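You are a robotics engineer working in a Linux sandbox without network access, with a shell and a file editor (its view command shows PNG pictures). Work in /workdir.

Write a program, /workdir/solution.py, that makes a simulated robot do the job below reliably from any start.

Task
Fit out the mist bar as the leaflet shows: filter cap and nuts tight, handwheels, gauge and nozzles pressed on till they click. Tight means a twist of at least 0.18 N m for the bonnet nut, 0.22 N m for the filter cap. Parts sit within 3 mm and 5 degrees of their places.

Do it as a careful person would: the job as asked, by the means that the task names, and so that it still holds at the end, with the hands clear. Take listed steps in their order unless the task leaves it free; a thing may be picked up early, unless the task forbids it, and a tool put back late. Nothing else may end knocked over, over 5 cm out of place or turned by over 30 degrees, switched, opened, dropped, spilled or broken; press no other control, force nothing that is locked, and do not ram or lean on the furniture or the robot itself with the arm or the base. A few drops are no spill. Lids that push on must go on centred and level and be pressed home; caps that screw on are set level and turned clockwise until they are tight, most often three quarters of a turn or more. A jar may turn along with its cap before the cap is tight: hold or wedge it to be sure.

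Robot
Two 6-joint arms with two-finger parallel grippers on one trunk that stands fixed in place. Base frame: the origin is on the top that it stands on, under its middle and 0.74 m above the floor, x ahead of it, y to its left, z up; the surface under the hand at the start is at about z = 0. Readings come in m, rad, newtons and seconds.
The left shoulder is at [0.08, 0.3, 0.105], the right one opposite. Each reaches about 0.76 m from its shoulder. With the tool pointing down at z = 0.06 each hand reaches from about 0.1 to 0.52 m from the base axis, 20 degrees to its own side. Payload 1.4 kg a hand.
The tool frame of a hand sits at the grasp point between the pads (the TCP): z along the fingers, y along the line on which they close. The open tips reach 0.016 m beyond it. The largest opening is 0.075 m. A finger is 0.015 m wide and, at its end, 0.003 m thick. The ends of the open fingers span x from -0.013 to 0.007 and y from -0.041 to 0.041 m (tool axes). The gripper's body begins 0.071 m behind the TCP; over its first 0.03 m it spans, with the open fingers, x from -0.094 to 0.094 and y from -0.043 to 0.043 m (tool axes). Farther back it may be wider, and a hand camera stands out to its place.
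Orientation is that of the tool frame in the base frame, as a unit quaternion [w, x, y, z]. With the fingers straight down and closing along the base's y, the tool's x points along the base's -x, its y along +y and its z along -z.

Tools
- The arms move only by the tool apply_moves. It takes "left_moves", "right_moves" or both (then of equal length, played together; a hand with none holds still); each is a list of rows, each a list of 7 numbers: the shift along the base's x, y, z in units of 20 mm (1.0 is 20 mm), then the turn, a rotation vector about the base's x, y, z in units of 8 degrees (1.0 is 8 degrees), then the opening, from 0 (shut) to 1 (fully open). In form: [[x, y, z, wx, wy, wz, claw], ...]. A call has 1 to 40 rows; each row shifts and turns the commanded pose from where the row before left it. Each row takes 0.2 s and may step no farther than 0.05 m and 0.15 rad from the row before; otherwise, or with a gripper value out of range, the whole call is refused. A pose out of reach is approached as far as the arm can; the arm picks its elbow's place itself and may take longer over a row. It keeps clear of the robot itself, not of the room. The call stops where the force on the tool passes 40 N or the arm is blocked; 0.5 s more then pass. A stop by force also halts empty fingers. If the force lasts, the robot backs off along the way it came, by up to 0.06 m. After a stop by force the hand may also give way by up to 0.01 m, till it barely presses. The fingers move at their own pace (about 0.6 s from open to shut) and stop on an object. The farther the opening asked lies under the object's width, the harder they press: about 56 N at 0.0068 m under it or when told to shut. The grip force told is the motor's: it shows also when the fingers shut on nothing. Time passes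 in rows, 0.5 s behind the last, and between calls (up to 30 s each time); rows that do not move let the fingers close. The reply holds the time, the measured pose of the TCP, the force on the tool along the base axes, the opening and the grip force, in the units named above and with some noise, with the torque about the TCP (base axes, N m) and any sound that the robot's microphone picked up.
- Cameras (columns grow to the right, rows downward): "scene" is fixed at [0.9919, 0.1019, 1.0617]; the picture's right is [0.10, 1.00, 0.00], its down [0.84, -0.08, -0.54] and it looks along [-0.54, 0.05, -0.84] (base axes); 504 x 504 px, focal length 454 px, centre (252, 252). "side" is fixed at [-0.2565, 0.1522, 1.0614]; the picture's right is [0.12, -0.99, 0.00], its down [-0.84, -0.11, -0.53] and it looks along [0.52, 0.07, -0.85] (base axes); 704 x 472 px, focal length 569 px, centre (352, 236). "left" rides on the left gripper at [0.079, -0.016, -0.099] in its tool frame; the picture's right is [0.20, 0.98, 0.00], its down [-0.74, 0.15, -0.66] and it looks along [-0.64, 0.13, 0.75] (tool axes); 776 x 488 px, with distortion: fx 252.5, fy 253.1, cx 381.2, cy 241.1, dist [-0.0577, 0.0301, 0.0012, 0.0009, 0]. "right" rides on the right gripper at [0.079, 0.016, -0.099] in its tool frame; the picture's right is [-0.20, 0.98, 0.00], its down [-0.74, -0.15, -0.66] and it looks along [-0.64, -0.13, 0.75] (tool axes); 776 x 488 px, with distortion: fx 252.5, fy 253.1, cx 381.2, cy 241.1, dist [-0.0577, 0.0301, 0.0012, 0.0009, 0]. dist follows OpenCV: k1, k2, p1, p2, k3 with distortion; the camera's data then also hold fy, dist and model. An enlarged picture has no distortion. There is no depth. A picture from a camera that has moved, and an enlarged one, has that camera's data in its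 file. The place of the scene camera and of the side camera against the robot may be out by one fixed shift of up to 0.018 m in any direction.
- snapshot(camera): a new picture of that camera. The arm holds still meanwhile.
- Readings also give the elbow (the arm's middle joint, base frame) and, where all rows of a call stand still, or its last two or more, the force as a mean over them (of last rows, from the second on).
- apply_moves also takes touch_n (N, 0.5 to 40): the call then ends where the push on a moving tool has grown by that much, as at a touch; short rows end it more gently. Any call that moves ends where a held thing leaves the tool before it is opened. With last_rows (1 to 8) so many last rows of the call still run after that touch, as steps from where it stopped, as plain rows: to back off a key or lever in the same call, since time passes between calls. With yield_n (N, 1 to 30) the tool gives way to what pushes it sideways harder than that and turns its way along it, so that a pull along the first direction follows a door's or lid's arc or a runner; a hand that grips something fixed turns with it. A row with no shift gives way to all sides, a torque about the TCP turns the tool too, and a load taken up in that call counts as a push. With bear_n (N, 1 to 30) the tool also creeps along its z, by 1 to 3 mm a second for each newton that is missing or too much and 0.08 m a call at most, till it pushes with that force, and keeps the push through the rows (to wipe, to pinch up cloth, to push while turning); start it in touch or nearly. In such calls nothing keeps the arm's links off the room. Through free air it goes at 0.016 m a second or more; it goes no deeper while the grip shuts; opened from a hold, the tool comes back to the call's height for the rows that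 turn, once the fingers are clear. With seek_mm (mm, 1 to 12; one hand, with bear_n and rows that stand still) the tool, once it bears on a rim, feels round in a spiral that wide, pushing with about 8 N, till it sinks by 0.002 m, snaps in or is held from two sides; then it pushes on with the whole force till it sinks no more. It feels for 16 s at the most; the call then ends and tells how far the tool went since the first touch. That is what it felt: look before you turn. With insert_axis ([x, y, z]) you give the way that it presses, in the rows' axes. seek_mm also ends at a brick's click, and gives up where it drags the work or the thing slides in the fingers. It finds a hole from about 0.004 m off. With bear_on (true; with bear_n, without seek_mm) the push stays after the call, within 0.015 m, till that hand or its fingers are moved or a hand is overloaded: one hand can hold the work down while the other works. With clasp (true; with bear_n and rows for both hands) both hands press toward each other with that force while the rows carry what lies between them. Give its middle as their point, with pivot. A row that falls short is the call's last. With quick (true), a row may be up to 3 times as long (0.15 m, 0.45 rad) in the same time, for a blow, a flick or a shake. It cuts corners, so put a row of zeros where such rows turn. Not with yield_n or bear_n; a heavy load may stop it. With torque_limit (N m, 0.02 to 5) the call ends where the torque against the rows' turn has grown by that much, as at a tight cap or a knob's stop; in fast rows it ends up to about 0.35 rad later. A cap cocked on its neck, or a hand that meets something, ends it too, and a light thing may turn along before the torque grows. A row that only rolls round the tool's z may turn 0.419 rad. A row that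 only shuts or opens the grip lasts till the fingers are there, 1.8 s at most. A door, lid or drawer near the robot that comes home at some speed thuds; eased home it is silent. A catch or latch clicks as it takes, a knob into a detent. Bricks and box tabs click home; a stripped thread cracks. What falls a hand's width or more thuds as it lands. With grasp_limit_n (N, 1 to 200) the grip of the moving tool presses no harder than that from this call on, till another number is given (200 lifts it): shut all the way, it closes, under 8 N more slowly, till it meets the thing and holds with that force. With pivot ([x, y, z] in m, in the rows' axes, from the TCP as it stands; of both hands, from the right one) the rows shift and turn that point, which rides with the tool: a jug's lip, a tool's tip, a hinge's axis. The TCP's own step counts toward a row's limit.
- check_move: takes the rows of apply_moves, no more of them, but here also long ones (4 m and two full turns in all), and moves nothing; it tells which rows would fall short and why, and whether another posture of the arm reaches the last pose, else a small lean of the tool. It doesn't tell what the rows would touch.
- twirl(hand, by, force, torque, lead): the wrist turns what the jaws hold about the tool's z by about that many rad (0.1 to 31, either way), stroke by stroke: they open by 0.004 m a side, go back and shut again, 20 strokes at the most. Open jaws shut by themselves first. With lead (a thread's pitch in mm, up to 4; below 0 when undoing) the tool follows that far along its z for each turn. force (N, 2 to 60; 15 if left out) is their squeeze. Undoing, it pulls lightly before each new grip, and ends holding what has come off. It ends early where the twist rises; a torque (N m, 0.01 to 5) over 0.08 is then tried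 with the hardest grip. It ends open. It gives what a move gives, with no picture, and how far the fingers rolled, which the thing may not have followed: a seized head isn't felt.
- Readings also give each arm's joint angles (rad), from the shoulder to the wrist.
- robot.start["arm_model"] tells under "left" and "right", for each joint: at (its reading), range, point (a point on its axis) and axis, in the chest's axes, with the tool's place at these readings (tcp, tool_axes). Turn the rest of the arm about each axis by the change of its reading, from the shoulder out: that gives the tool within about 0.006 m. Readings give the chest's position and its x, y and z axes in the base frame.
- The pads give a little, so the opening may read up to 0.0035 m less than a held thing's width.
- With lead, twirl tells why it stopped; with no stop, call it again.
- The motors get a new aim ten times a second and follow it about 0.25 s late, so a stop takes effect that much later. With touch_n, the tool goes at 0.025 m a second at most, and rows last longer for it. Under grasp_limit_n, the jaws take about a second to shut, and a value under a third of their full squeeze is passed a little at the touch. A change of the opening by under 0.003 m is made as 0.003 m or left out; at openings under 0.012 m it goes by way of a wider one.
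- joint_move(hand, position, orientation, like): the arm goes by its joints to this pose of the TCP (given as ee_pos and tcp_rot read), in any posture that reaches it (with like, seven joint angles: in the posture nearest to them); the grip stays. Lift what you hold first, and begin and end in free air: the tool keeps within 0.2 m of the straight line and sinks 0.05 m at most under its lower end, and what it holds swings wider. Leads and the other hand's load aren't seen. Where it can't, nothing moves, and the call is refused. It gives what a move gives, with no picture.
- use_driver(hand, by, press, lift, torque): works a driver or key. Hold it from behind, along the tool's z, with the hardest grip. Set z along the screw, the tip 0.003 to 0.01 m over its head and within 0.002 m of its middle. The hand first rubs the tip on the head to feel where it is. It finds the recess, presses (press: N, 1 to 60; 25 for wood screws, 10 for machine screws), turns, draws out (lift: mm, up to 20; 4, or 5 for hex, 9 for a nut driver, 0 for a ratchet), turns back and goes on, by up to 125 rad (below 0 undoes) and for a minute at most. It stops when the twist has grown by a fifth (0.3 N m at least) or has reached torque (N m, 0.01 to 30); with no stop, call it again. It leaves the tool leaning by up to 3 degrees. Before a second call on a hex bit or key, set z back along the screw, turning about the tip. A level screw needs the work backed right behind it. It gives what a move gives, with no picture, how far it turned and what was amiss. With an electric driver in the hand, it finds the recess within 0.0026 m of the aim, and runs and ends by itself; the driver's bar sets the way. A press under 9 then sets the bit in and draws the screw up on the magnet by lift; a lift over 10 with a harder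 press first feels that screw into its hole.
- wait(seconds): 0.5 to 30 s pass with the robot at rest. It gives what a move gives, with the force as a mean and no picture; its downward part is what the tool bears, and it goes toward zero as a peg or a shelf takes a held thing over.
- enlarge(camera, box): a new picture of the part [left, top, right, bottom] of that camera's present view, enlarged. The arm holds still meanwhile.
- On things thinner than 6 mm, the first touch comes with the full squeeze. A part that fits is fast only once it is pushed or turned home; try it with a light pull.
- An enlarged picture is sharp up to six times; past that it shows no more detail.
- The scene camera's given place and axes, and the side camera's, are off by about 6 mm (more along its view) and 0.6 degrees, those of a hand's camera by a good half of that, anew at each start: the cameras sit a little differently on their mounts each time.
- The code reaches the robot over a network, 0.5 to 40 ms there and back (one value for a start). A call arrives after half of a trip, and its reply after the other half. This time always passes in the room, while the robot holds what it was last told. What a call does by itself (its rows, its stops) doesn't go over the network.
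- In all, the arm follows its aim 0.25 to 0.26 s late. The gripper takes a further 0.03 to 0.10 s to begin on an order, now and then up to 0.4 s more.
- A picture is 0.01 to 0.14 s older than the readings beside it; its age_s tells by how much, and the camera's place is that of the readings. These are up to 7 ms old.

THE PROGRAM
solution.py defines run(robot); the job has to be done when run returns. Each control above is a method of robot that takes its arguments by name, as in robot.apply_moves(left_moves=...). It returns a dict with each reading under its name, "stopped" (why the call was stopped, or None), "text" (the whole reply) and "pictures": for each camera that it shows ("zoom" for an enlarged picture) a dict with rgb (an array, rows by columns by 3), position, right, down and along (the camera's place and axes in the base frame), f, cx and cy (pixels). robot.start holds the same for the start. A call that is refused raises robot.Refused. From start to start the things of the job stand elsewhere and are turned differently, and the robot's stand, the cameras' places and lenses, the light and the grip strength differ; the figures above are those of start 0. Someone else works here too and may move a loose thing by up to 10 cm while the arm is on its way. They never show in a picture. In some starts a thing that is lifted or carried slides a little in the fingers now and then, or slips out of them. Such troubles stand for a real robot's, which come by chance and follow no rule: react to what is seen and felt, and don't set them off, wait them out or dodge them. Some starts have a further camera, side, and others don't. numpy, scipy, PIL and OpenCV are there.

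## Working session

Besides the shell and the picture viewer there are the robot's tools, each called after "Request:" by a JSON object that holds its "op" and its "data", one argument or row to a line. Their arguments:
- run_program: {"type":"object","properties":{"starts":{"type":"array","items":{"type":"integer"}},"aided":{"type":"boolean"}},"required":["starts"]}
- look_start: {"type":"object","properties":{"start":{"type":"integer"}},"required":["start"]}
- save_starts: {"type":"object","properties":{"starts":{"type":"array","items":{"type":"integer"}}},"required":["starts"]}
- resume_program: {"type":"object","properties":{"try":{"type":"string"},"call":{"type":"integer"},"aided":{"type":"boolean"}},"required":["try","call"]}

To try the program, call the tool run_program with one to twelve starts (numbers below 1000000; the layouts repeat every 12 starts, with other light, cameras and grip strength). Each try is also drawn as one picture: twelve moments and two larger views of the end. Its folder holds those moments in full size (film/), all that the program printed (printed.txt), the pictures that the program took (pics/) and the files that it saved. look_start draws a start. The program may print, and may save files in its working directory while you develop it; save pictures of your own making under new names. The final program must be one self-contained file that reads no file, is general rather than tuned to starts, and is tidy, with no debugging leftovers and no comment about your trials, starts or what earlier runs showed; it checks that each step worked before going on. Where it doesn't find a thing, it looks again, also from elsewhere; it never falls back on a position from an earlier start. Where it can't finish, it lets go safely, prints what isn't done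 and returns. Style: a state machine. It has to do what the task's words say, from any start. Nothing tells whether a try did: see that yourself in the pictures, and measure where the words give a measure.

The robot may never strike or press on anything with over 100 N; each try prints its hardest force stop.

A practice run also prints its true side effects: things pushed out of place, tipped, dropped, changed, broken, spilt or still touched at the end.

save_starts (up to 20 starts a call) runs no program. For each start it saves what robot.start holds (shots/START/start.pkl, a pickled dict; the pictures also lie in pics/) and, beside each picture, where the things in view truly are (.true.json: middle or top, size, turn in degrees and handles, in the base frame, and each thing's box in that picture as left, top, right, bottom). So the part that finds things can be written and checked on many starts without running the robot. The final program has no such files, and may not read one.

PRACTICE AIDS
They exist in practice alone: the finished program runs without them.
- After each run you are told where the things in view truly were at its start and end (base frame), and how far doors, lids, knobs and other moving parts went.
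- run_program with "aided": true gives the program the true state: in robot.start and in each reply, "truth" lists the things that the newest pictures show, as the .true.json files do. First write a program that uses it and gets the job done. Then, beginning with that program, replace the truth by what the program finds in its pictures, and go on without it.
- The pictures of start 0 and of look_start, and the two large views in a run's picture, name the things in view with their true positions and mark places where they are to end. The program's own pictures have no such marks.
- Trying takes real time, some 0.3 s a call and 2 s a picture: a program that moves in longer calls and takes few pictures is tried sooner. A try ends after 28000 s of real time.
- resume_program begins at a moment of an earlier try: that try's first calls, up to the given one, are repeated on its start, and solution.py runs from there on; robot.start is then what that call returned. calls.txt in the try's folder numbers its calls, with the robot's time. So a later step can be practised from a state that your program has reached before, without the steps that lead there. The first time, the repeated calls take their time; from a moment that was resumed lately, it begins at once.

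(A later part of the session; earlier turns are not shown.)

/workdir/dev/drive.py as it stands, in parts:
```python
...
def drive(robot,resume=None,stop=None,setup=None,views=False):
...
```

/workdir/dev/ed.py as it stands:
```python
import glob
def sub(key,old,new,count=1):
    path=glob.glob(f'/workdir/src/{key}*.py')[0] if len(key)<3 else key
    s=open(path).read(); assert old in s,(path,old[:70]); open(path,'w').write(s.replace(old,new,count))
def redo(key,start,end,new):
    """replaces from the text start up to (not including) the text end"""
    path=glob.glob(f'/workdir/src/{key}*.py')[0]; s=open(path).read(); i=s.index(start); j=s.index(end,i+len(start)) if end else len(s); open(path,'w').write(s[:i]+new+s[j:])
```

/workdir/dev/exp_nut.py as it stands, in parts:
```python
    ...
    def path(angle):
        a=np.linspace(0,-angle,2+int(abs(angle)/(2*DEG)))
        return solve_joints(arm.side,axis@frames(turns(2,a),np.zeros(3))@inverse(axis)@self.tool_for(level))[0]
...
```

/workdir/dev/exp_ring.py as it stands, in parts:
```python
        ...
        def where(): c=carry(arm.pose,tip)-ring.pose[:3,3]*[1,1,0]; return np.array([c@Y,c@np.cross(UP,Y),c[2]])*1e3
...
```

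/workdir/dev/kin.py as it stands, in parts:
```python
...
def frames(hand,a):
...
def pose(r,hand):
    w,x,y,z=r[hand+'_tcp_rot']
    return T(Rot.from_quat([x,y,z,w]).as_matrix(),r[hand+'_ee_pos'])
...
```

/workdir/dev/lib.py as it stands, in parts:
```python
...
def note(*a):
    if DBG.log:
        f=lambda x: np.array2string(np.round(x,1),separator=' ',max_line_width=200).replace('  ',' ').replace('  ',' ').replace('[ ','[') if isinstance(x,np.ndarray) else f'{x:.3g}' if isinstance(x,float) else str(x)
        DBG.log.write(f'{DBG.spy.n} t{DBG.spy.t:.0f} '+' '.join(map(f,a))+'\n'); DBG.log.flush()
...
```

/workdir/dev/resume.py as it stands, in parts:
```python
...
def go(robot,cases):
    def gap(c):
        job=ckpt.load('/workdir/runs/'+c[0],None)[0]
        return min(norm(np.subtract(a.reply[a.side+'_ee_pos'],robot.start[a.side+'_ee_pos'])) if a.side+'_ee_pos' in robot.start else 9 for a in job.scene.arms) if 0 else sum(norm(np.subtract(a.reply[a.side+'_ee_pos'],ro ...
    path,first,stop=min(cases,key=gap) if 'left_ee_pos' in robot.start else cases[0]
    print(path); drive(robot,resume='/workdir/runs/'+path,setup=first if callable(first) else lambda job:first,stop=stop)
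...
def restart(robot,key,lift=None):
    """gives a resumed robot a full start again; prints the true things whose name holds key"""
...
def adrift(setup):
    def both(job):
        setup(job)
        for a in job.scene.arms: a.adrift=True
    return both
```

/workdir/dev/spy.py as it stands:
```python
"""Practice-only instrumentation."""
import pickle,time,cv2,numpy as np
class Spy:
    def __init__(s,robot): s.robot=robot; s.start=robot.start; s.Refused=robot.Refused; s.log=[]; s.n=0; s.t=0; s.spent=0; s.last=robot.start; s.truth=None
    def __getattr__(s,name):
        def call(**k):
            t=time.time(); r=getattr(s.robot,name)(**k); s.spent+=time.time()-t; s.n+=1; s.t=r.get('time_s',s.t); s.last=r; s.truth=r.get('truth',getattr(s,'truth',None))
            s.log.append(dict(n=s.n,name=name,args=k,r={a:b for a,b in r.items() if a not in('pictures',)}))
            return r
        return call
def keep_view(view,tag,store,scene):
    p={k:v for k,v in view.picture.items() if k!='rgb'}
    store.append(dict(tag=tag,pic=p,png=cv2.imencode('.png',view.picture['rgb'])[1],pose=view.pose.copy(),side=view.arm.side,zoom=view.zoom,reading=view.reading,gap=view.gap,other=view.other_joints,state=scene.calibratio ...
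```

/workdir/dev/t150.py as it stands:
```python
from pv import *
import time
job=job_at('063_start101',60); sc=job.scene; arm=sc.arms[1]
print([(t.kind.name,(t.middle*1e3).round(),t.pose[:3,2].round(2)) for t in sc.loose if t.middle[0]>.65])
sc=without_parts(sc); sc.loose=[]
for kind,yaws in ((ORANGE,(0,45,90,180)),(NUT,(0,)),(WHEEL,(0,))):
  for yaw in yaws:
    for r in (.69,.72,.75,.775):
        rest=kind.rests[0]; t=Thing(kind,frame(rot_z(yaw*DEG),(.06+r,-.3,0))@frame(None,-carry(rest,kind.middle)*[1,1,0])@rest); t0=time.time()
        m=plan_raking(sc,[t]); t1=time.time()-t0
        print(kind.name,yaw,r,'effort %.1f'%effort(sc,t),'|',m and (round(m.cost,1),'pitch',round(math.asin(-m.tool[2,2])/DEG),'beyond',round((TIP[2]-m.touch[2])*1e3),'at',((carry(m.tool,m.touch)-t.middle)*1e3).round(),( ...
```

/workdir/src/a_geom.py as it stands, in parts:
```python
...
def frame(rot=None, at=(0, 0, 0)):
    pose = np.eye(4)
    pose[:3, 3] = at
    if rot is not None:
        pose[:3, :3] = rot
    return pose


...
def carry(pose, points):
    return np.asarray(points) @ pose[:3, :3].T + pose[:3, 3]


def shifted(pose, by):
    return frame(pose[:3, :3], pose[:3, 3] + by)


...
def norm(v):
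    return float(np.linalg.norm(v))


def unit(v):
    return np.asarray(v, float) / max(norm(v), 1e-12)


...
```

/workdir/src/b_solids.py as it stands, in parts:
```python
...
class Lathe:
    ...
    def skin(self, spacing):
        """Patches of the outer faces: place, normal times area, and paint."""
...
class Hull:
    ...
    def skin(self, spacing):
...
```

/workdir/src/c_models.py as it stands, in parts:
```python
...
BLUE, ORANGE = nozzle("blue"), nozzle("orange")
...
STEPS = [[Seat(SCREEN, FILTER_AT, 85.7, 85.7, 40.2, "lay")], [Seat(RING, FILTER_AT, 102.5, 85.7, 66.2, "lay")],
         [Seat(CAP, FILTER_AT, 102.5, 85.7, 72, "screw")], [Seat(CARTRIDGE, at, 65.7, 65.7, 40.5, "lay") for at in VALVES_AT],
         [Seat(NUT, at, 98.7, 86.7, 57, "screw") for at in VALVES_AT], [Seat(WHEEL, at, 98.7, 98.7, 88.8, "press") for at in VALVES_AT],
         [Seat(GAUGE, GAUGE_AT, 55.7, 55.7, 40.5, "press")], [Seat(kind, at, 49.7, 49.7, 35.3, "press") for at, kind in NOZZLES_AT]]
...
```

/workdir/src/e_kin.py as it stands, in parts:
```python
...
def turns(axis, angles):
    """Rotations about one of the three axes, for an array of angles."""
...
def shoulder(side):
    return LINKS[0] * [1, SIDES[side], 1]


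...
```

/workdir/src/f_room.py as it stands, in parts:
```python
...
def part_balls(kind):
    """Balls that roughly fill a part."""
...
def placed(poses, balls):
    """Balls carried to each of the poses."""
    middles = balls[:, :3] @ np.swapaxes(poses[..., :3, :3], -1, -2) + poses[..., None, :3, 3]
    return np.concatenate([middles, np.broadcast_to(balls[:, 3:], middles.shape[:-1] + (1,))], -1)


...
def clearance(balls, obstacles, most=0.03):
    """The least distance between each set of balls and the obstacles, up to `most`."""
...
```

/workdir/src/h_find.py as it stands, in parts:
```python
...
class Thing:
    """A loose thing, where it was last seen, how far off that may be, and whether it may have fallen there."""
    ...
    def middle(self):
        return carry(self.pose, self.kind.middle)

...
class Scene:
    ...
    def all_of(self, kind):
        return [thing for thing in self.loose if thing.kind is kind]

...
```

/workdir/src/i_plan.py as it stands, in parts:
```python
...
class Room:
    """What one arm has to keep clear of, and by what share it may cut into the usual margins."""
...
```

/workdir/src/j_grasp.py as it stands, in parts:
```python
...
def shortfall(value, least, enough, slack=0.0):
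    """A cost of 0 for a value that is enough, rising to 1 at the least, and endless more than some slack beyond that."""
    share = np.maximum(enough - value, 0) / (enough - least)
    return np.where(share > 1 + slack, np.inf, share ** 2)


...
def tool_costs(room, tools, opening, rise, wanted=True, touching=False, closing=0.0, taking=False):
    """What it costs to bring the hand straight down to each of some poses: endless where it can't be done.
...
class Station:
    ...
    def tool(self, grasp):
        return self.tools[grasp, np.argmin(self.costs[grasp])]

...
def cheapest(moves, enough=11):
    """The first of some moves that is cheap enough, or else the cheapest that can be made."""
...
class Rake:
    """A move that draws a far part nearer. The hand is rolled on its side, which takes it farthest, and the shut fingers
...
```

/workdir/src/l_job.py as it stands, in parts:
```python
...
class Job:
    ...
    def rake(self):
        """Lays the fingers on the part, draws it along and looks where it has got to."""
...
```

```bash
cd /workdir/dev && sed -i 's/; sc.loose=\[\]//' t150.py && python t150.py | sed 's/array//g; s/np.float64//g; s/[(),]//g; s/  */ /g'
```

```text
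['big rack' [ 695. -403. 12.] [0. 0. 1.] 'cartridge' [ 824. -271. 29.] [-0. 0. 1.] 'cartridge' [ 782. -243. 29.] [-0. 0. 1.] 'orange nozzle' [ 748. -295. 9.] [-1. 0.06 0.05]]
orange nozzle 0 0.69 effort 17.2 | -1.1 'pitch' 45 'beyond' 15 'at' [-5. 0. 5.] [-80. -0. -0.] [ 0.07 1.22 0.62 0.52 0.05 -1.52] 0.5
orange nozzle 0 0.72 effort inf | -1.2 'pitch' 24 'beyond' 25 'at' [20. 0. 11.] [-80. -0. -0.] [ 0.01 1.37 0.58 0.04 -0.15 -1.64] 0.2
orange nozzle 0 0.75 effort inf | -1.0 'pitch' 27 'beyond' 25 'at' [-15. 0. 5.] [-80. -0. -0.] [ 0.02 1.37 0.56 0.11 -0.14 -1.64] 0.1
orange nozzle 0 0.775 effort inf | 1.6 'pitch' 24 'beyond' 15 'at' [-25. 0. 7.] [-80. -0. -0.] [ 0.02 1.37 0.59 0.03 -0.14 -1.63] 0.0
orange nozzle 45 0.69 effort 15.8 | -1.1 'pitch' 45 'beyond' 15 'at' [-4. -4. 5.] [-57. -57. -0.] [ 0.06 1.23 0.6 0.53 0.04 -1.53] 0.5
orange nozzle 45 0.72 effort inf | -0.8 'pitch' 27 'beyond' 25 'at' [14. 14. 11.] [-57. -57. -0.] [-0. 1.37 0.55 0.16 -0.31 -1.74] 0.2
orange nozzle 45 0.75 effort inf | 1.0 'pitch' 24 'beyond' 25 'at' [-14. -14. 6.] [-57. -57. -0.] [ 0.03 1.38 0.59 0.02 0.03 -1.56] 0.1
orange nozzle 45 0.775 effort inf | 6.1 'pitch' 24 'beyond' 8 'at' [-14. -14. 6.] [-57. -57. -0.] [-0. 1.41 0.5 0.08 -0.16 -1.64] 0.0
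orange nozzle 90 0.69 effort 15.9 | 2.4 'pitch' 45 'beyond' 15 'at' [-5. 0. 5.] [-24. 0. 0.] [ 0.07 1.22 0.62 0.51 0.05 -1.52] 0.1
orange nozzle 90 0.72 effort 17.9 | 0.5 'pitch' 27 'beyond' 35 'at' [5. 0. 5.] [-56. 0. 0.] [ 0.01 1.39 0.54 0.12 -0.15 -1.65] 0.0
orange nozzle 90 0.75 effort 20.0 | 5.0 'pitch' 27 'beyond' 15 'at' [-5. 0. 5.] [-24. 0. 0.] [ 0.02 1.37 0.57 0.12 -0.14 -1.64] 0.0
orange nozzle 90 0.775 effort inf | None 0.0
orange nozzle 180 0.69 effort 11.2 | -2.3 'pitch' 45 'beyond' 25 'at' [-20. 0. 11.] [-80. 0. 0.] [ 0.06 1.16 0.74 0.46 0.04 -1.53] 0.6
orange nozzle 180 0.72 effort 11.8 | -2.7 'pitch' 45 'beyond' 25 'at' [-35. 0. 11.] [-80. 0. 0.] [ 0.03 1.26 0.55 0.56 -0.11 -1.68] 0.3
orange nozzle 180 0.75 effort inf | -1.0 'pitch' 27 'beyond' 25 'at' [-15. 0. 7.] [-80. 0. 0.] [ 0.02 1.37 0.56 0.12 -0.14 -1.64] 0.1
orange nozzle 180 0.775 effort inf | -1.1 'pitch' 24 'beyond' 25 'at' [-35. 0. 11.] [-80. 0. 0.] [ 0.01 1.38 0.58 0.04 -0.15 -1.64] 0.1
bonnet nut 0 0.69 effort 9.9 | -1.2 'pitch' 45 'beyond' 15 'at' [-10. 0. 8.] [-80. 0. 0.] [ 0.07 1.17 0.71 0.48 0.05 -1.52] 0.2
bonnet nut 0 0.72 effort inf | -1.0 'pitch' 27 'beyond' 25 'at' [15. 0. 8.] [-80. 0. 0.] [ 0.02 1.37 0.56 0.12 -0.14 -1.64] 0.1
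bonnet nut 0 0.75 effort inf | -1.0 'pitch' 27 'beyond' 25 'at' [-15. 0. 8.] [-80. 0. 0.] [ 0.02 1.37 0.56 0.12 -0.14 -1.64] 0.0
bonnet nut 0 0.775 effort inf | 4.0 'pitch' 24 'beyond' 15 'at' [-20. 0. 7.] [-80. 0. 0.] [ 0.02 1.44 0.45 0.1 -0.14 -1.63] 0.0
handwheel 0 0.69 effort 12.5 | -1.1 'pitch' 45 'beyond' 15 'at' [-5. 0. 8.] [-80. 0. 0.] [ 0.07 1.22 0.62 0.52 0.05 -1.52] 0.3
handwheel 0 0.72 effort inf | -1.0 'pitch' 27 'beyond' 25 'at' [15. 0. 8.] [-80. 0. 0.] [ 0.02 1.37 0.56 0.11 -0.14 -1.64] 0.2
handwheel 0 0.75 effort inf | -1.0 'pitch' 27 'beyond' 25 'at' [-15. 0. 8.] [-80. 0. 0.] [ 0.02 1.37 0.56 0.11 -0.14 -1.64] 0.1
handwheel 0 0.775 effort inf | 4.9 'pitch' 24 'beyond' 15 'at' [-20. 0. 6.] [-80. 0. 0.] [ 0.02 1.44 0.45 0.1 -0.14 -1.63] 0.0
```

```bash
cd /workdir && sed -n '/^STEPS/,/^$/p' src/c_models.py; cat > solution.py <<'E'
import sys; sys.path.insert(0,'/workdir/dev')
from resume import *
def run(robot):
    restart(robot,'orange')
    def setup(job):
        job.scene.fitted=[Thing(s.kind,s.pose) for step in STEPS[:3] for s in step]+[Thing(s.kind,s.pose) for s in STEPS[3][1:]]
        job.todo=[[s for step in STEPS for s in step if s.kind is ORANGE][:1]]
    def stop(job,name):
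        job.unchecked=[]
        if name=='choose': job.scene.loose=[t for t in job.scene.loose if t.kind is not ORANGE or t.middle[1]>-.42]
        return name=='bring' or DBG.spy.n>200
    drive(robot,setup=adrift(setup),stop=stop)
E
```

```text
STEPS = [[Seat(SCREEN, FILTER_AT, 85.7, 85.7, 40.2, "lay")], [Seat(RING, FILTER_AT, 102.5, 85.7, 66.2, "lay")],
         [Seat(CAP, FILTER_AT, 102.5, 85.7, 72, "screw")], [Seat(CARTRIDGE, at, 65.7, 65.7, 40.5, "lay") for at in VALVES_AT],
         [Seat(NUT, at, 98.7, 86.7, 57, "screw") for at in VALVES_AT], [Seat(WHEEL, at, 98.7, 98.7, 88.8, "press") for at in VALVES_AT],
         [Seat(GAUGE, GAUGE_AT, 55.7, 55.7, 40.5, "press")], [Seat(kind, at, 49.7, 49.7, 35.3, "press") for at, kind in NOZZLES_AT]]
```

Request:
{"op": "resume_program", "data": {
  "try": "066_start113",
  "call": 518,
  "aided": true
}}

```text
start 113: the program ran to its end; ended at 1249 s after 130 calls; force stops 0; side effects: mb jet2 is still touched; picture: runs/069_start113/film.png
truly, at the start (base frame, m): valve cartridge middle [0.827, -0.26, 0.029], turned -66.0 degrees; valve cartridge middle [0.784, -0.233, 0.029], turned -40.0 degrees; valve cartridge middle [0.622, -0.259, 0.029], turned 180.0 degrees; valve cartridge middle [0.58, -0.438, 0.029], turned -50.0 degrees; filter screen middle [0.364, 0.257, 0.031], turned 72.0 degrees; sealing ring middle [0.175, 0.059, 0.031], turned -45.0 degrees; bonnet nut middle [0.31, -0.515, 0.008], turned 113.0 degrees; red handwheel middle [0.204, -0.199, 0.008], turned 28.0 degrees; blue mist nozzle middle [0.397, -0.565, 0.009], turned -48.0 degrees; bonnet nut middle [0.364, -0.368, 0.008], turned 94.0 degrees; red handwheel middle [0.341, -0.277, 0.008], turned -55.0 degrees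; orange mist nozzle middle [0.75, -0.285, 0.009], turned -4.0 degrees; bonnet nut middle [0.405, -0.311, 0.008], turned 47.0 degrees; red handwheel middle [0.261, -0.239, 0.008], turned -106.0 degrees; orange mist nozzle middle [0.652, -0.519, 0.009], turned 55.0 degrees; bonnet nut middle [0.42, -0.471, 0.008], turned 13.0 degrees
truly, at the end (base frame, m): valve cartridge middle [0.082, 0.048, 0.012], turned -103.0 degrees; valve cartridge middle [0.431, -0.219, 0.07], turned 10.0 degrees; valve cartridge middle [0.481, -0.269, 0.07], turned 103.0 degrees; valve cartridge middle [0.53, -0.318, 0.07], turned -11.0 degrees; filter screen middle [0.286, -0.074, 0.071], turned -50.0 degrees; sealing ring middle [0.287, -0.074, 0.069], turned -31.0 degrees; bonnet nut middle [0.31, -0.515, 0.008], turned 113.0 degrees; red handwheel middle [0.204, -0.199, 0.008], turned 28.0 degrees; blue mist nozzle middle [0.397, -0.565, 0.009], turned -48.0 degrees; bonnet nut middle [0.364, -0.368, 0.008], turned 94.0 degrees; red handwheel middle [0.341, -0.277, 0.008], turned -55.0 degrees; orange mist nozzle middle [0.767, -0.3, 0.058], turned -107.0 degrees; bonnet nut middle [0.405, -0.311, 0.008], turned 47.0 degrees; red handwheel middle [0.261, -0.239, 0.008], turned -106.0 degrees; orange mist nozzle middle [0.652, -0.519, 0.009], turned 55.0 degrees; bonnet nut middle [0.42, -0.471, 0.008], turned 13.0 degrees
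left [0.1882, 0.3007, 0.2341] [0.272, -0.012, 0.962, 0.003] 0.0115 [0.003, -0.726, 0.0, 1.852, 1.464, 1.585, 0.024] [([0.835, -0.292, 0.009], -89.0), ([0.652, -0.519, 0.009], 55.0)]
right [0.1693, 0.0172, 0.1922] [-0.235, 0.927, -0.285, 0.07] 0.0747 [1.466, -0.089, 0.0, 1.751, 1.033, 1.794, -1.129] [([0.835, -0.292, 0.009], -89.0), ([0.652, -0.519, 0.009], 55.0)]
```

```bash
cd /workdir && sed -n '/known/,$p' runs/069_start113/log.txt | grep -a -v "creep\|again\|ranked" | cut -c1-170 | head -40; cat mont.py | head -20; ls runs/069_start113/*.jpg; python - <<'E'
import glob,cv2,numpy as np
fs=sorted(glob.glob('/workdir/runs/069_start113/s*.jpg'))[:8]
ims=[cv2.resize(cv2.imread(f),(388,244)) for f in fs]
while len(ims)%4: ims.append(ims[0]*0)
cv2.imwrite('/workdir/v/m.png',np.vstack([np.hstack(ims[i:i+4]) for i in range(0,len(ims),4)]))
E
```

```text
76 t1153 known 11 [('filter screen', 0), ('cartridge', 0), ('gauge', 2), ('sealing ring', 0), ('filter cap', 0)]
76 t1153 > choose
76 t1153 RAKE orange nozzle [840.4 -301.1 9.1] [-79.9 3.7 0. ] 0.431
76 t1153 > reach_over
82 t1178 > rake
97 t1189 laid [0.1 -0.8 0.8] [19.1 1349.3 575.1 135.2 -139.5 -1633.2]
98 t1190 pushed [0.4 -0.6 2.3]
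102 t1208 drawn [-78.5 -0.4 4. ] of [-79.9 3.7 0. ]
105 t1211 > choose
105 t1211 MOVE orange nozzle [759.2 -304.4 9.1] right tilt -38 h [0. 0. 64.1] skew -11.6 cost 14.5 table [541.5 -473.6 0. ]
105 t1211 > approach
108 t1228 > aim
109 t1228 seen [-2.3 0.7 0.2] slip [0. 0. -4.] arm off [0.1 -1.1 -7.4 -3.1 17.4 -12.5]
109 t1228 > reach
110 t1232 near [2. -0. 10.4] for 13
111 t1233    dip 10.4 left 7.84 gave 4.83 calls 1 lead 0.504
112 t1233 stage [3.4 0.4 8.3] 38 [48.6 1180.8 600.4 494.1 202.3 194. ]
123 t1244    dip 10.9 left 0.526 gave -5.43 calls 10 lead 1.28
124 t1245 stage [-0.9 1.4 0.9] 38 [49.4 1186.2 599.4 510.9 201. 194. ]
124 t1245 down [-0.9 1.4 0.9] [0.2 0.4 0.3]
124 t1245 > grasp
125 t1246 gap 18.7 width 20 force 54 [0.1 -1. 0.2 0. -0.5 -1.5]
127 t1248 held 4 0.5 33 [-0.5 -0. 9.4 -9.7 66.1 8.1] False
127 t1248 sight  
127 t1248 > bring
127 t1248 real 217 robot 171 cpu 48
import sys, cv2, numpy as np
def mont(files, cols, out, w=None, scale=1):
    ims=[cv2.imread(f) if isinstance(f,str) else f for f in files]
    ims=[cv2.resize(i,None,fx=scale,fy=scale,interpolation=cv2.INTER_AREA if scale<1 else cv2.INTER_CUBIC) for i in ims]
    H=max(i.shape[0] for i in ims); W=max(i.shape[1] for i in ims)
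    rows=(len(ims)+cols-1)//cols
    M=np.zeros((rows*H,cols*W,3),np.uint8)
    for k,i in enumerate(ims):
        r,c=divmod(k,cols); M[r*H:r*H+i.shape[0],c*W:c*W+i.shape[1]]=i
    cv2.imwrite(out,M)
if __name__=='__main__':
    mont(sys.argv[4:],int(sys.argv[2]),sys.argv[1],scale=float(sys.argv[3]))
runs/069_start113/s0082_pick.jpg
runs/069_start113/s0099_laid.jpg
runs/069_start113/s0103_drawn.jpg
runs/069_start113/s0109_pick.jpg
runs/069_start113/s0127_held.jpg
```

View /workdir/v/m.png

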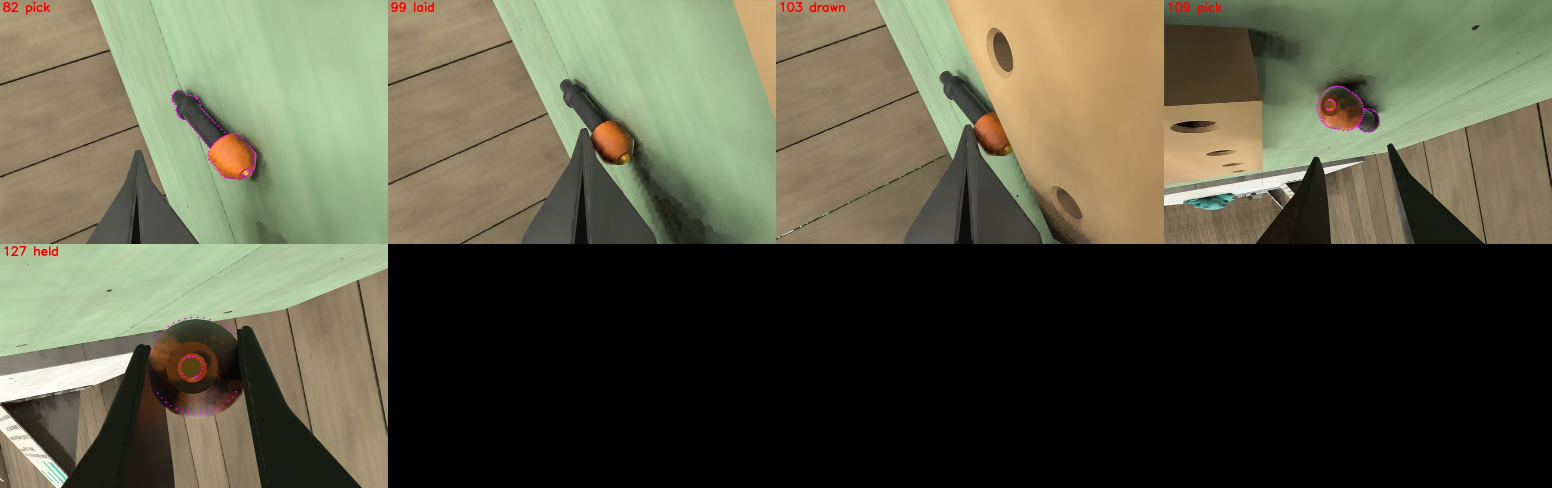

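```bash
cd /workdir/dev && python - <<'E'
from ed import *
redo('j','class Rake:',None,'''class Rake:
    """A move that draws a far part nearer, with the shut fingers laid over it. A part that rolls follows them at half
    their pace, so they stop before their tips get to it."""

    def __init__(self, room, thing):
        self.thing, self.arm, self.seat = thing, room.arm, None
        inward, axis = unit((shoulder(room.side) - thing.middle) * [1, 1, 0]), thing.pose[:3, 2] * [1, 1, 0]
        rolls = thing.lying and abs(axis @ inward) < 0.6
        way = unit(inward - axis * (axis @ inward) if rolls else axis * (axis @ inward) if thing.lying else inward)
        tools, touches, beyond = laid_over(crests_of(thing, way, (1.5 if rolls else 7) * MM), -inward)
        self.share, lengths = (0.5, 1.6 * beyond) if rolls else (1.0, np.full(len(tools), 0.08))
        costs = tool_costs(room, tools, 0, RISE, taking=True) + 12 * shortfall(beyond, 0, 0.025) + 4 * tools[:, 2, 2]
        for length in np.arange(1, 9) * 0.01:
            shift = frame(None, length * way)
            free = np.isfinite(tool_costs(room, shift @ tools, 0, RISE, np.isfinite(costs) & (lengths > length - 0.01), taking=True))
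            free &= clearance(placed(shifted(thing.pose, self.share * length * way), part_balls(thing.kind)), room.things) > 4 * MM
            lengths = np.where(free, lengths, np.minimum(lengths, length - 0.01))
        costs += 10 * shortfall(lengths, 9 * MM, 0.08)
        best = np.argmin(costs)
        self.tool, self.touch, self.stroke, self.cost = tools[best], touches[best], lengths[best] * way, costs[best]


def crests_of(thing, way, within):
    """The points of a part's top that lie on a way through its middle and are nearly the highest there."""
    points, crests = carry(thing.pose, thing.kind.skin.points), thing.middle + np.outer(np.arange(-42, 43, 7) * MM, way)
    crests[:, 2] = np.where(np.linalg.norm((points - crests[:, None])[..., :2], axis=-1) < 3 * MM, points[:, 2], 0).max(1)
    return crests[crests[:, 2] > crests[:, 2].max() - within]


def laid_over(crests, outward):
    """Poses in which the shut fingers lie on one of some points with the hand rolled on its side, which takes it farthest.
    With them come the places of the fingers that touch, and how far the tips reach beyond those."""
    crest, side, pitch, yaw, beyond = (grid.ravel() for grid in np.meshgrid(
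        range(len(crests)), (1, -1), np.arange(18, 40, 3) * DEG, np.arange(-20, 21, 10) * DEG, np.array([3, 8, 15, 25, 35, 45]) * MM))
    rots = turns(2, math.atan2(outward[1], outward[0]) + yaw) @ turns(1, math.pi / 2 + pitch) @ turns(2, -side * math.pi / 2)
    along, front, back, _, outer = np.array(FINGER_CUTS).T * MM
    touches = np.c_[np.interp(beyond, TIP[2] - along, (front + back) / 2), side * np.interp(beyond, TIP[2] - along, outer), TIP[2] - beyond]
    return frames(rots, crests[crest]) @ frames(np.eye(3), -touches), touches, beyond


def plan_raking(scene, things):
    """The best move that draws one of some things nearer, if they lie far from both arms, or None."""
    pairs = [(thing, min(scene.arms, key=lambda arm: norm(thing.middle - shoulder(arm.side)))) for thing in things if thing.kind is not RING]
    return cheapest((Rake(Room(scene, arm, [thing]), thing) for thing, arm in pairs if norm(thing.middle - shoulder(arm.side)) > 0.65), -np.inf)
''')
redo('l','''        if self.move is None:
            self.move = plan_raking''','''            note('no move for\'''','''        if self.move is None:
            awkward = scene.all_of(self.seat.kind) if self.tries[self.seat, "search"] > 1 else []
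        else:
            awkward = [self.move.thing] if abs(self.move.pick.skew) > 20 * DEG else []
        if (rake := plan_raking(scene, awkward)) and self.may("raking", 6):
            note('RAKE', rake.thing.kind.name, rake.thing.middle * 1e3, rake.stroke * 1e3, rake.cost)  #D
            self.move = rake
            return self.reach_over
        if self.move is None:
''')
E
python t150.py | sed 's/array//g; s/np.float64//g; s/[(),]//g; s/  */ /g' | cut -c1-150; head -3 ../runs/055*/log.txt | cut -c1-150; ls -d ../runs/05[2-5]*; cat ../runs/055*/solution.py; grep -a -E "MOVE bonnet|NOT THERE|no move|GIVE" ../runs/045_start39/log.txt | head -12 | cut -c1-130; ls ../runs/045_start39/*choose* | tr '\n' ' ' | sed 's#../runs/045_start39/##g'
```

```text
['big rack' [ 695. -403. 12.] [0. 0. 1.] 'cartridge' [ 824. -271. 29.] [-0. 0. 1.] 'cartridge' [ 782. -243. 29.] [-0. 0. 1.] 'orange nozzle' [ 748. -2
orange nozzle 0 0.69 effort 17.2 | 6.9 'pitch' 39 'beyond' 15 'at' [21. 0. 11.] [-20. -0. -0.] [ 0.03 1.26 0.6 0.4 -0.12 -1.66] 0.4
orange nozzle 0 0.72 effort inf | 5.6 'pitch' 39 'beyond' 8 'at' [0. 0. 6.] [-50. -0. -0.] [ 0.03 1.29 0.55 0.43 -0.11 -1.66] 0.2
orange nozzle 0 0.75 effort inf | 5.1 'pitch' 36 'beyond' 8 'at' [-21. 0. 7.] [-60. -0. -0.] [ 0.03 1.3 0.55 0.35 -0.12 -1.66] 0.1
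orange nozzle 0 0.775 effort inf | 11.4 'pitch' 27 'beyond' 15 'at' [-28. 0. 5.] [-10. -0. -0.] [ 0.02 1.39 0.51 0.14 -0.14 -1.64] 0.0
orange nozzle 45 0.69 effort 15.8 | 9.2 'pitch' 39 'beyond' 15 'at' [20. 20. 11.] [-7. -7. -0.] [ 0.02 1.25 0.61 0.42 -0.25 -1.78] 0.4
orange nozzle 45 0.72 effort inf | 8.5 'pitch' 33 'beyond' 8 'at' [15. 15. 11.] [-21. -21. -0.] [ 0.01 1.29 0.59 0.29 -0.29 -1.76] 0.2
orange nozzle 45 0.75 effort inf | 10.8 'pitch' 36 'beyond' 3 'at' [-15. -15. 7.] [-35. -35. -0.] [ 0. 1.32 0.51 0.38 -0.14 -1.67] 0.1
orange nozzle 45 0.775 effort inf | 17.7 'pitch' 21 'beyond' 8 'at' [-15. -15. 7.] [-7. -7. -0.] [ 0.04 1.42 0.53 -0.01 0.04 -1.56] 0.0
orange nozzle 90 0.69 effort 15.9 | 12.3 'pitch' 39 'beyond' 15 'at' [0. 0. 6.] [-10. 0. 0.] [ 0.07 1.14 0.86 0.26 0.05 -1.53] 0.0
orange nozzle 90 0.72 effort 17.9 | 12.7 'pitch' 39 'beyond' 8 'at' [0. 0. 6.] [-13. 0. 0.] [ 0.03 1.29 0.55 0.43 -0.11 -1.66] 0.0
orange nozzle 90 0.75 effort 20.0 | 11.4 'pitch' 24 'beyond' 15 'at' [0. 0. 6.] [-10. 0. 0.] [ 0.02 1.38 0.59 0.03 -0.14 -1.63] 0.0
orange nozzle 90 0.775 effort inf | None 0.0
orange nozzle 180 0.69 effort 11.2 | 7.1 'pitch' 39 'beyond' 15 'at' [-21. 0. 11.] [-20. 0. 0.] [ 0.11 1.07 0.96 0.24 0.22 -1.39] 0.4
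orange nozzle 180 0.72 effort 11.8 | 1.6 'pitch' 39 'beyond' 15 'at' [-28. 0. 11.] [-50. 0. 0.] [-0.01 1.11 0.88 0.3 -0.28 -1.81] 0.3
orange nozzle 180 0.75 effort inf | 0.7 'pitch' 36 'beyond' 15 'at' [-28. 0. 11.] [-70. 0. 0.] [ 0.02 1.3 0.55 0.36 -0.12 -1.66] 0.1
orange nozzle 180 0.775 effort inf | 5.2 'pitch' 33 'beyond' 8 'at' [-35. 0. 11.] [-80. 0. 0.] [ 0.03 1.35 0.47 0.33 -0.12 -1.65] 0.1
bonnet nut 0 0.69 effort 9.9 | 6.7 'pitch' 39 'beyond' 15 'at' [7. 0. 8.] [-30. 0. 0.] [ 0.07 1.18 0.76 0.31 0.05 -1.53] 0.2
bonnet nut 0 0.72 effort inf | 4.5 'pitch' 39 'beyond' 8 'at' [-7. 0. 8.] [-60. 0. 0.] [ 0.03 1.21 0.69 0.36 -0.11 -1.66] 0.1
bonnet nut 0 0.75 effort inf | 8.8 'pitch' 36 'beyond' 3 'at' [-14. 0. 8.] [-80. 0. 0.] [ 0.03 1.33 0.48 0.39 -0.12 -1.66] 0.1
bonnet nut 0 0.775 effort inf | 13.8 'pitch' 24 'beyond' 15 'at' [-21. 0. 5.] [-10. 0. 0.] [ 0.02 1.43 0.48 0.08 -0.14 -1.63] 0.0
handwheel 0 0.69 effort 12.5 | 7.3 'pitch' 39 'beyond' 8 'at' [7. 0. 8.] [-40. 0. 0.] [ 0.07 1.14 0.84 0.28 0.06 -1.53] 0.2
handwheel 0 0.72 effort inf | 4.5 'pitch' 39 'beyond' 8 'at' [0. 0. 8.] [-60. 0. 0.] [ 0.03 1.29 0.55 0.43 -0.11 -1.66] 0.2
handwheel 0 0.75 effort inf | 8.8 'pitch' 36 'beyond' 3 'at' [-14. 0. 8.] [-80. 0. 0.] [ 0.03 1.33 0.49 0.39 -0.12 -1.66] 0.1
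handwheel 0 0.775 effort inf | 13.2 'pitch' 24 'beyond' 15 'at' [-21. 0. 6.] [-10. 0. 0.] [ 0.02 1.43 0.48 0.08 -0.14 -1.63] 0.0
0 t0 > look_round
43 t2558 bar views ['r', 'r', 'r', 'r', 'r', 'l', 'l', 'l', 'l', 'l', 'l'] of 14
70 t2630 cut short: None ["right hand out of reach, approached as far as the arm can: row 13 (row 13: the arm can't take that pose from this posture; 
../runs/052_start65
../runs/053_start53
../runs/054_start51
../runs/055_start65
import sys; sys.path.insert(0,'/workdir/dev')
from resume import *
def run(robot):
    restart(robot,'orange')
    drive(robot,setup=adrift(afresh([(7,0),(7,1)])),stop=lambda job,name: DBG.spy.t>3000)
442 t843 MOVE bonnet nut [339. -55.6 8.1] right tilt 0 h [0. 0. 10.7] skew 0 cost 0.628 seat [210. 0. 57.]
542 t1072 MOVE bonnet nut [255.8 -636.5 8. ] right tilt 0 h [0. 0. 10.7] skew 0 cost 0.633 seat [140. 0. 57.]
648 t1316 MOVE bonnet nut [112.9 -169.4 8. ] right tilt 0 h [0. 0. 10.7] skew 0 cost 0.633 seat [70. 0. 57.]
751 t1554 MOVE bonnet nut [547.1 -689.5 8. ] right tilt 37.5 h [0. 0. 15.] skew 0 cost 4.11 seat [0. 0. 57.]
756 t1566 no move for bonnet nut [array([ 621.026 , -753.7944,    8.    ])]
759 t1571 no move for bonnet nut [array([ 618.3332, -752.361 ,    8.    ])]
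761 t1577 no move for bonnet nut [array([ 618.3332, -752.361 ,    8.    ])]
764 t1584 no move for bonnet nut [array([ 617.4902, -751.057 ,    8.    ])]
766 t1589 no move for bonnet nut [array([ 617.4902, -751.057 ,    8.    ])]
769 t1595 no move for bonnet nut [array([ 618.1442, -754.548 ,    8.    ])]
771 t1601 no move for bonnet nut [array([ 618.1442, -754.548 ,    8.    ])]
775 t1606 no move for bonnet nut [array([ 618.1442, -754.548 ,    8.    ])]
c0075_choose.pkl c0120_choose.pkl c0166_choose.pkl c0290_choose.pkl c0329_choose.pkl c0373_choose.pkl c0405_choose.pkl c0442_choose.pkl c0542_choose.pkl c0648_choose.pkl c0751_choose.pkl c0756_choose.pkl c0759_choose.pkl c0761_choose.pkl c0764_choose.pkl c0766_choose.pkl c0769_choose.pkl c0771_choose.pkl c0775_choose.pkl c0779_choose.pkl c0782_choose.pkl c0784_choose.pkl c0810_choose.pkl c0813_choose.pkl c0819_choose.pkl c0823_choose.pkl c0830_choose.pkl c0839_choose.pkl c0842_choose.pkl c0846_choose.pkl c0849_choose.pkl c0885_choose.pkl c0921_choose.pkl c0955_choose.pkl c0995_choose.pkl c1026_choose.pkl c1051_choose.pkl c1089_choose.pkl c1128_choose.pkl c1191_choose.pkl c1202_choose.pkl c1213_choose.pkl c1242_choose.pkl c1269_choose.pkl c1315_choose.pkl 
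```

```bash
cd /workdir && sed -i 's/self.may("raking", 6)/self.may("raking", 8)/' src/l_job.py && tail -2 runs/050_start65/calls.txt; head -3 runs/055_start65/calls.txt; grep -n " 24[3-6][0-9]\.[0-9] s" runs/050_start65/calls.txt | head -3; cat runs/055_start65/printed.txt | cut -c1-260; cat > solution.py <<'E'
import sys; sys.path.insert(0,'/workdir/dev')
from resume import *
def run(robot):
    def setup(job):
        for t in job.scene.loose+job.scene.fitted: t.fallen=False
    go(robot,[('045_start39/c0756_choose.pkl',setup,lambda job,name: name=='bring' or DBG.spy.n>900)])
E
```

```text
1475 2750.2 s enlarge
1476 2754.2 s apply_moves
1 3.8 s apply_moves
2 7.5 s apply_moves
3 7.5 s enlarge
1286:1286 2431.8 s joint_move
1287:1287 2432.9 s apply_moves
1288:1288 2438.4 s apply_moves
left [0.1894, 0.3011, 0.2363] [0.273, -0.013, 0.962, 0.004] 0.031 [0.003, -0.721, 0.0, 1.843, 1.466, 1.588, 0.026] [([0.528, -0.222, 0.075], 176.0), ([0.724, -0.551, 0.009], -15.0)]
right [0.5911, -0.5617, 0.2689] [0.207, -0.291, 0.829, -0.43] 0.0331 [-0.281, 0.726, 0.0, 0.656, 0.827, 1.988, -1.169] [([0.528, -0.222, 0.075], 176.0), ([0.724, -0.551, 0.009], -15.0)]
```

Request:
{"op": "resume_program", "data": {
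  "try": "045_start39",
  "call": 756,
  "aided": true
}}

```text
refused: try: one of 066_start114, 066_start115, 066_start119, 066_start110, 066_start113, 066_start108, 066_start116, 067_start109, 067_start116, 068_start85, 068_start109, 069_start113
```

```bash
cd /workdir && grep -a -v "creep\|again\|ranked\|  dip" runs/070_start39/log.txt | cut -c1-170 | head -40; cat > dev/sm.py <<'E'
"""sm.py RUN_start [first count]: montage of the logged shots"""
import glob,cv2,sys,numpy as np
a=int(sys.argv[2]) if len(sys.argv)>2 else 0; n=int(sys.argv[3]) if len(sys.argv)>3 else 12
fs=[f for f in sorted(glob.glob(f'/workdir/runs/{sys.argv[1]}/s*.jpg')) if int(f.split('/')[-1][1:5])>=a][:n]
ims=[cv2.resize(cv2.imread(f),(388,244)) for f in fs]
while len(ims)%4: ims.append(ims[0]*0)
cv2.imwrite('/workdir/v/m.png',np.vstack([np.hstack(ims[i:i+4]) for i in range(0,len(ims),4)]))
E
python dev/sm.py 070_start39
```

```text
grep: runs/070_start39/log.txt: No such file or directory
Traceback (most recent call last):
  File "/workdir/dev/sm.py", line 7, in <module>
    cv2.imwrite('/workdir/v/m.png',np.vstack([np.hstack(ims[i:i+4]) for i in range(0,len(ims),4)]))
                                   ~~~~~~~~~^^^^^^^^^^^^^^^^^^^^^^^^^^^^^^^^^^^^^^^^^^^^^^^^^^^^^^
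ValueError: need at least one array to concatenate
```

```bash
cd /workdir && cat > solution.py <<'E'
import sys; sys.path.insert(0,'/workdir/dev')
from drive import *
import lib
done=collections.Counter()
def choose(self):
    sc=self.scene; self.seat=STEPS[4][0]; self.scene.astray=set()
    if isinstance(self.move,Rake): note('NOW',self.move.thing.middle*1e3,self.move.thing.pose[:3,2]*100,self.move.thing in sc.loose)
    near=lambda t:min(sc.arms,key=lambda a:norm(t.middle-shoulder(a.side)))
    far=lambda t:norm(t.middle-shoulder(near(t).side))
    for t in sorted(sc.loose,key=lambda t:-far(t)):
        if t.kind in (NUT,WHEEL,BLUE,ORANGE) and far(t)>.52 and done[t]<2 and sum(done.values())<6:
            done[t]+=1; m=Rake(Room(sc,near(t),[t]),t)
            note('RAKE',t.kind.name,t.middle*1e3,t.pose[:3,2]*100,'r',far(t),m.stroke*1e3,m.share,m.cost,'beyond',(TIP[2]-m.touch[2])*1e3,'pitch',math.asin(-m.tool[2,2])/DEG)
            if np.isfinite(m.cost): self.move=m; return self.reach_over
    return None
Job.choose=choose
def run(robot): drive(robot)
E
```

```text
(no output)
```

Request:
{"op": "run_program", "data": {
  "starts": [116,113,111],
  "aided": true
}}

```text
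start 116: the program ran to its end; ended at 334 s after 207 calls; force stops 0; side effects: none; picture: runs/070_start116/film.png
truly, at the start (base frame, m): valve cartridge middle [0.222, -0.463, 0.029], turned 147.0 degrees; valve cartridge middle [0.096, -0.535, 0.029], turned 169.0 degrees; valve cartridge middle [0.26, -0.598, 0.029], turned -17.0 degrees; valve cartridge middle [0.444, -0.808, 0.029], turned 102.0 degrees; filter screen middle [0.472, -0.162, 0.031], turned 75.0 degrees; sealing ring middle [0.424, -0.023, 0.031], turned -98.0 degrees; bonnet nut middle [0.273, -0.335, 0.008], turned -163.0 degrees; red handwheel middle [0.15, 0.012, 0.008], turned 20.0 degrees; blue mist nozzle middle [0.478, -0.469, 0.009], turned -60.0 degrees; bonnet nut middle [0.177, -0.358, 0.008], turned -7.0 degrees; red handwheel middle [0.487, -0.244, 0.008], turned 141.0 degrees; orange mist nozzle middle [0.495, -0.737, 0.009], turned -95.0 degrees; bonnet nut middle [0.568, -0.614, 0.008], turned -163.0 degrees; red handwheel middle [0.298, 0.086, 0.008], turned 86.0 degrees; orange mist nozzle middle [0.584, -0.718, 0.009], turned 173.0 degrees; bonnet nut middle [0.167, -0.58, 0.008], turned 122.0 degrees
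truly, at the end (base frame, m): valve cartridge middle [0.222, -0.463, 0.029], turned 147.0 degrees; valve cartridge middle [0.096, -0.535, 0.029], turned 169.0 degrees; valve cartridge middle [0.26, -0.598, 0.029], turned -17.0 degrees; valve cartridge middle [0.444, -0.808, 0.029], turned 102.0 degrees; filter screen middle [0.472, -0.162, 0.031], turned 75.0 degrees; sealing ring middle [0.424, -0.023, 0.031], turned -98.0 degrees; bonnet nut middle [0.273, -0.335, 0.008], turned -163.0 degrees; red handwheel middle [0.15, 0.012, 0.008], turned 20.0 degrees; blue mist nozzle middle [0.478, -0.469, 0.009], turned -60.0 degrees; bonnet nut middle [0.177, -0.358, 0.008], turned -7.0 degrees; red handwheel middle [0.487, -0.244, 0.008], turned 141.0 degrees; orange mist nozzle middle [0.495, -0.737, 0.009], turned -95.0 degrees; bonnet nut middle [0.521, -0.583, 0.008], turned -161.0 degrees; red handwheel middle [0.298, 0.086, 0.008], turned 86.0 degrees; orange mist nozzle middle [0.563, -0.713, 0.009], turned 106.0 degrees; bonnet nut middle [0.167, -0.58, 0.008], turned 122.0 degrees

start 113: the program ran to its end; ended at 346 s after 220 calls; force stops 0; side effects: none; picture: runs/070_start113/film.png
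truly, at the start (base frame, m): valve cartridge middle [0.827, -0.26, 0.029], turned -66.0 degrees; valve cartridge middle [0.784, -0.233, 0.029], turned -40.0 degrees; valve cartridge middle [0.622, -0.259, 0.029], turned 180.0 degrees; valve cartridge middle [0.58, -0.438, 0.029], turned -50.0 degrees; filter screen middle [0.364, 0.257, 0.031], turned 72.0 degrees; sealing ring middle [0.175, 0.059, 0.031], turned -45.0 degrees; bonnet nut middle [0.31, -0.515, 0.008], turned 113.0 degrees; red handwheel middle [0.204, -0.199, 0.008], turned 28.0 degrees; blue mist nozzle middle [0.397, -0.565, 0.009], turned -48.0 degrees; bonnet nut middle [0.364, -0.368, 0.008], turned 94.0 degrees; red handwheel middle [0.341, -0.277, 0.008], turned -55.0 degrees; orange mist nozzle middle [0.75, -0.285, 0.009], turned -4.0 degrees; bonnet nut middle [0.405, -0.311, 0.008], turned 47.0 degrees; red handwheel middle [0.261, -0.239, 0.008], turned -106.0 degrees; orange mist nozzle middle [0.652, -0.519, 0.009], turned 55.0 degrees; bonnet nut middle [0.42, -0.471, 0.008], turned 13.0 degrees
truly, at the end (base frame, m): valve cartridge middle [0.827, -0.26, 0.029], turned -66.0 degrees; valve cartridge middle [0.784, -0.233, 0.029], turned -40.0 degrees; valve cartridge middle [0.622, -0.259, 0.029], turned 180.0 degrees; valve cartridge middle [0.58, -0.438, 0.029], turned -50.0 degrees; filter screen middle [0.364, 0.257, 0.031], turned 72.0 degrees; sealing ring middle [0.175, 0.059, 0.031], turned -45.0 degrees; bonnet nut middle [0.31, -0.515, 0.008], turned 113.0 degrees; red handwheel middle [0.204, -0.199, 0.008], turned 28.0 degrees; blue mist nozzle middle [0.397, -0.565, 0.009], turned -48.0 degrees; bonnet nut middle [0.364, -0.368, 0.008], turned 94.0 degrees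; orange mist nozzle middle [0.724, -0.281, 0.009], turned 73.0 degrees; red handwheel middle [0.261, -0.239, 0.008], turned -106.0 degrees; orange mist nozzle middle [0.602, -0.492, 0.009], turned -11.0 degrees; bonnet nut middle [0.42, -0.471, 0.008], turned 13.0 degrees; red handwheel middle [0.069, -0.114, 0.008], turned 120.0 degrees; blue mist nozzle middle [0.57, -0.186, 0.009], turned -98.0 degrees

start 111: the program ran to its end; ended at 296 s after 181 calls; force stops 0; side effects: none; picture: runs/070_start111/film.png
truly, at the start (base frame, m): valve cartridge middle [0.494, -0.529, 0.029], turned 173.0 degrees; valve cartridge middle [0.34, -0.651, 0.029], turned 0.0 degrees; valve cartridge middle [0.314, -0.561, 0.029], turned -149.0 degrees; valve cartridge middle [0.25, -0.559, 0.029], turned -121.0 degrees; filter screen middle [0.571, -0.01, 0.031], turned 50.0 degrees; sealing ring middle [0.433, -0.03, 0.031], turned -88.0 degrees; bonnet nut middle [0.348, -0.049, 0.008], turned -43.0 degrees; red handwheel middle [0.11, -0.456, 0.008], turned 112.0 degrees; blue mist nozzle middle [0.278, -0.413, 0.014], turned -180.0 degrees; bonnet nut middle [0.122, -0.169, 0.008], turned -6.0 degrees; red handwheel middle [0.148, -0.039, 0.008], turned -177.0 degrees; orange mist nozzle middle [0.467, -0.401, 0.009], turned 25.0 degrees; bonnet nut middle [0.274, -0.634, 0.008], turned 93.0 degrees; red handwheel middle [0.242, -0.271, 0.008], turned 74.0 degrees; orange mist nozzle middle [0.133, -0.583, 0.009], turned -20.0 degrees; bonnet nut middle [0.566, -0.681, 0.008], turned -5.0 degrees
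truly, at the end (base frame, m): valve cartridge middle [0.494, -0.529, 0.029], turned 173.0 degrees; valve cartridge middle [0.34, -0.651, 0.029], turned 0.0 degrees; valve cartridge middle [0.314, -0.561, 0.029], turned -149.0 degrees; valve cartridge middle [0.25, -0.559, 0.029], turned -121.0 degrees; filter screen middle [0.571, -0.01, 0.031], turned 50.0 degrees; sealing ring middle [0.433, -0.03, 0.031], turned -88.0 degrees; bonnet nut middle [0.348, -0.049, 0.008], turned -43.0 degrees; red handwheel middle [0.11, -0.456, 0.008], turned 112.0 degrees; blue mist nozzle middle [0.278, -0.413, 0.014], turned -180.0 degrees; bonnet nut middle [0.122, -0.169, 0.008], turned -6.0 degrees; red handwheel middle [0.148, -0.039, 0.008], turned -177.0 degrees; orange mist nozzle middle [0.467, -0.401, 0.009], turned 25.0 degrees; bonnet nut middle [0.274, -0.634, 0.008], turned 93.0 degrees; red handwheel middle [0.242, -0.271, 0.008], turned 74.0 degrees; orange mist nozzle middle [0.133, -0.583, 0.009], turned -20.0 degrees; bonnet nut middle [0.506, -0.636, 0.008], turned -8.0 degrees
```

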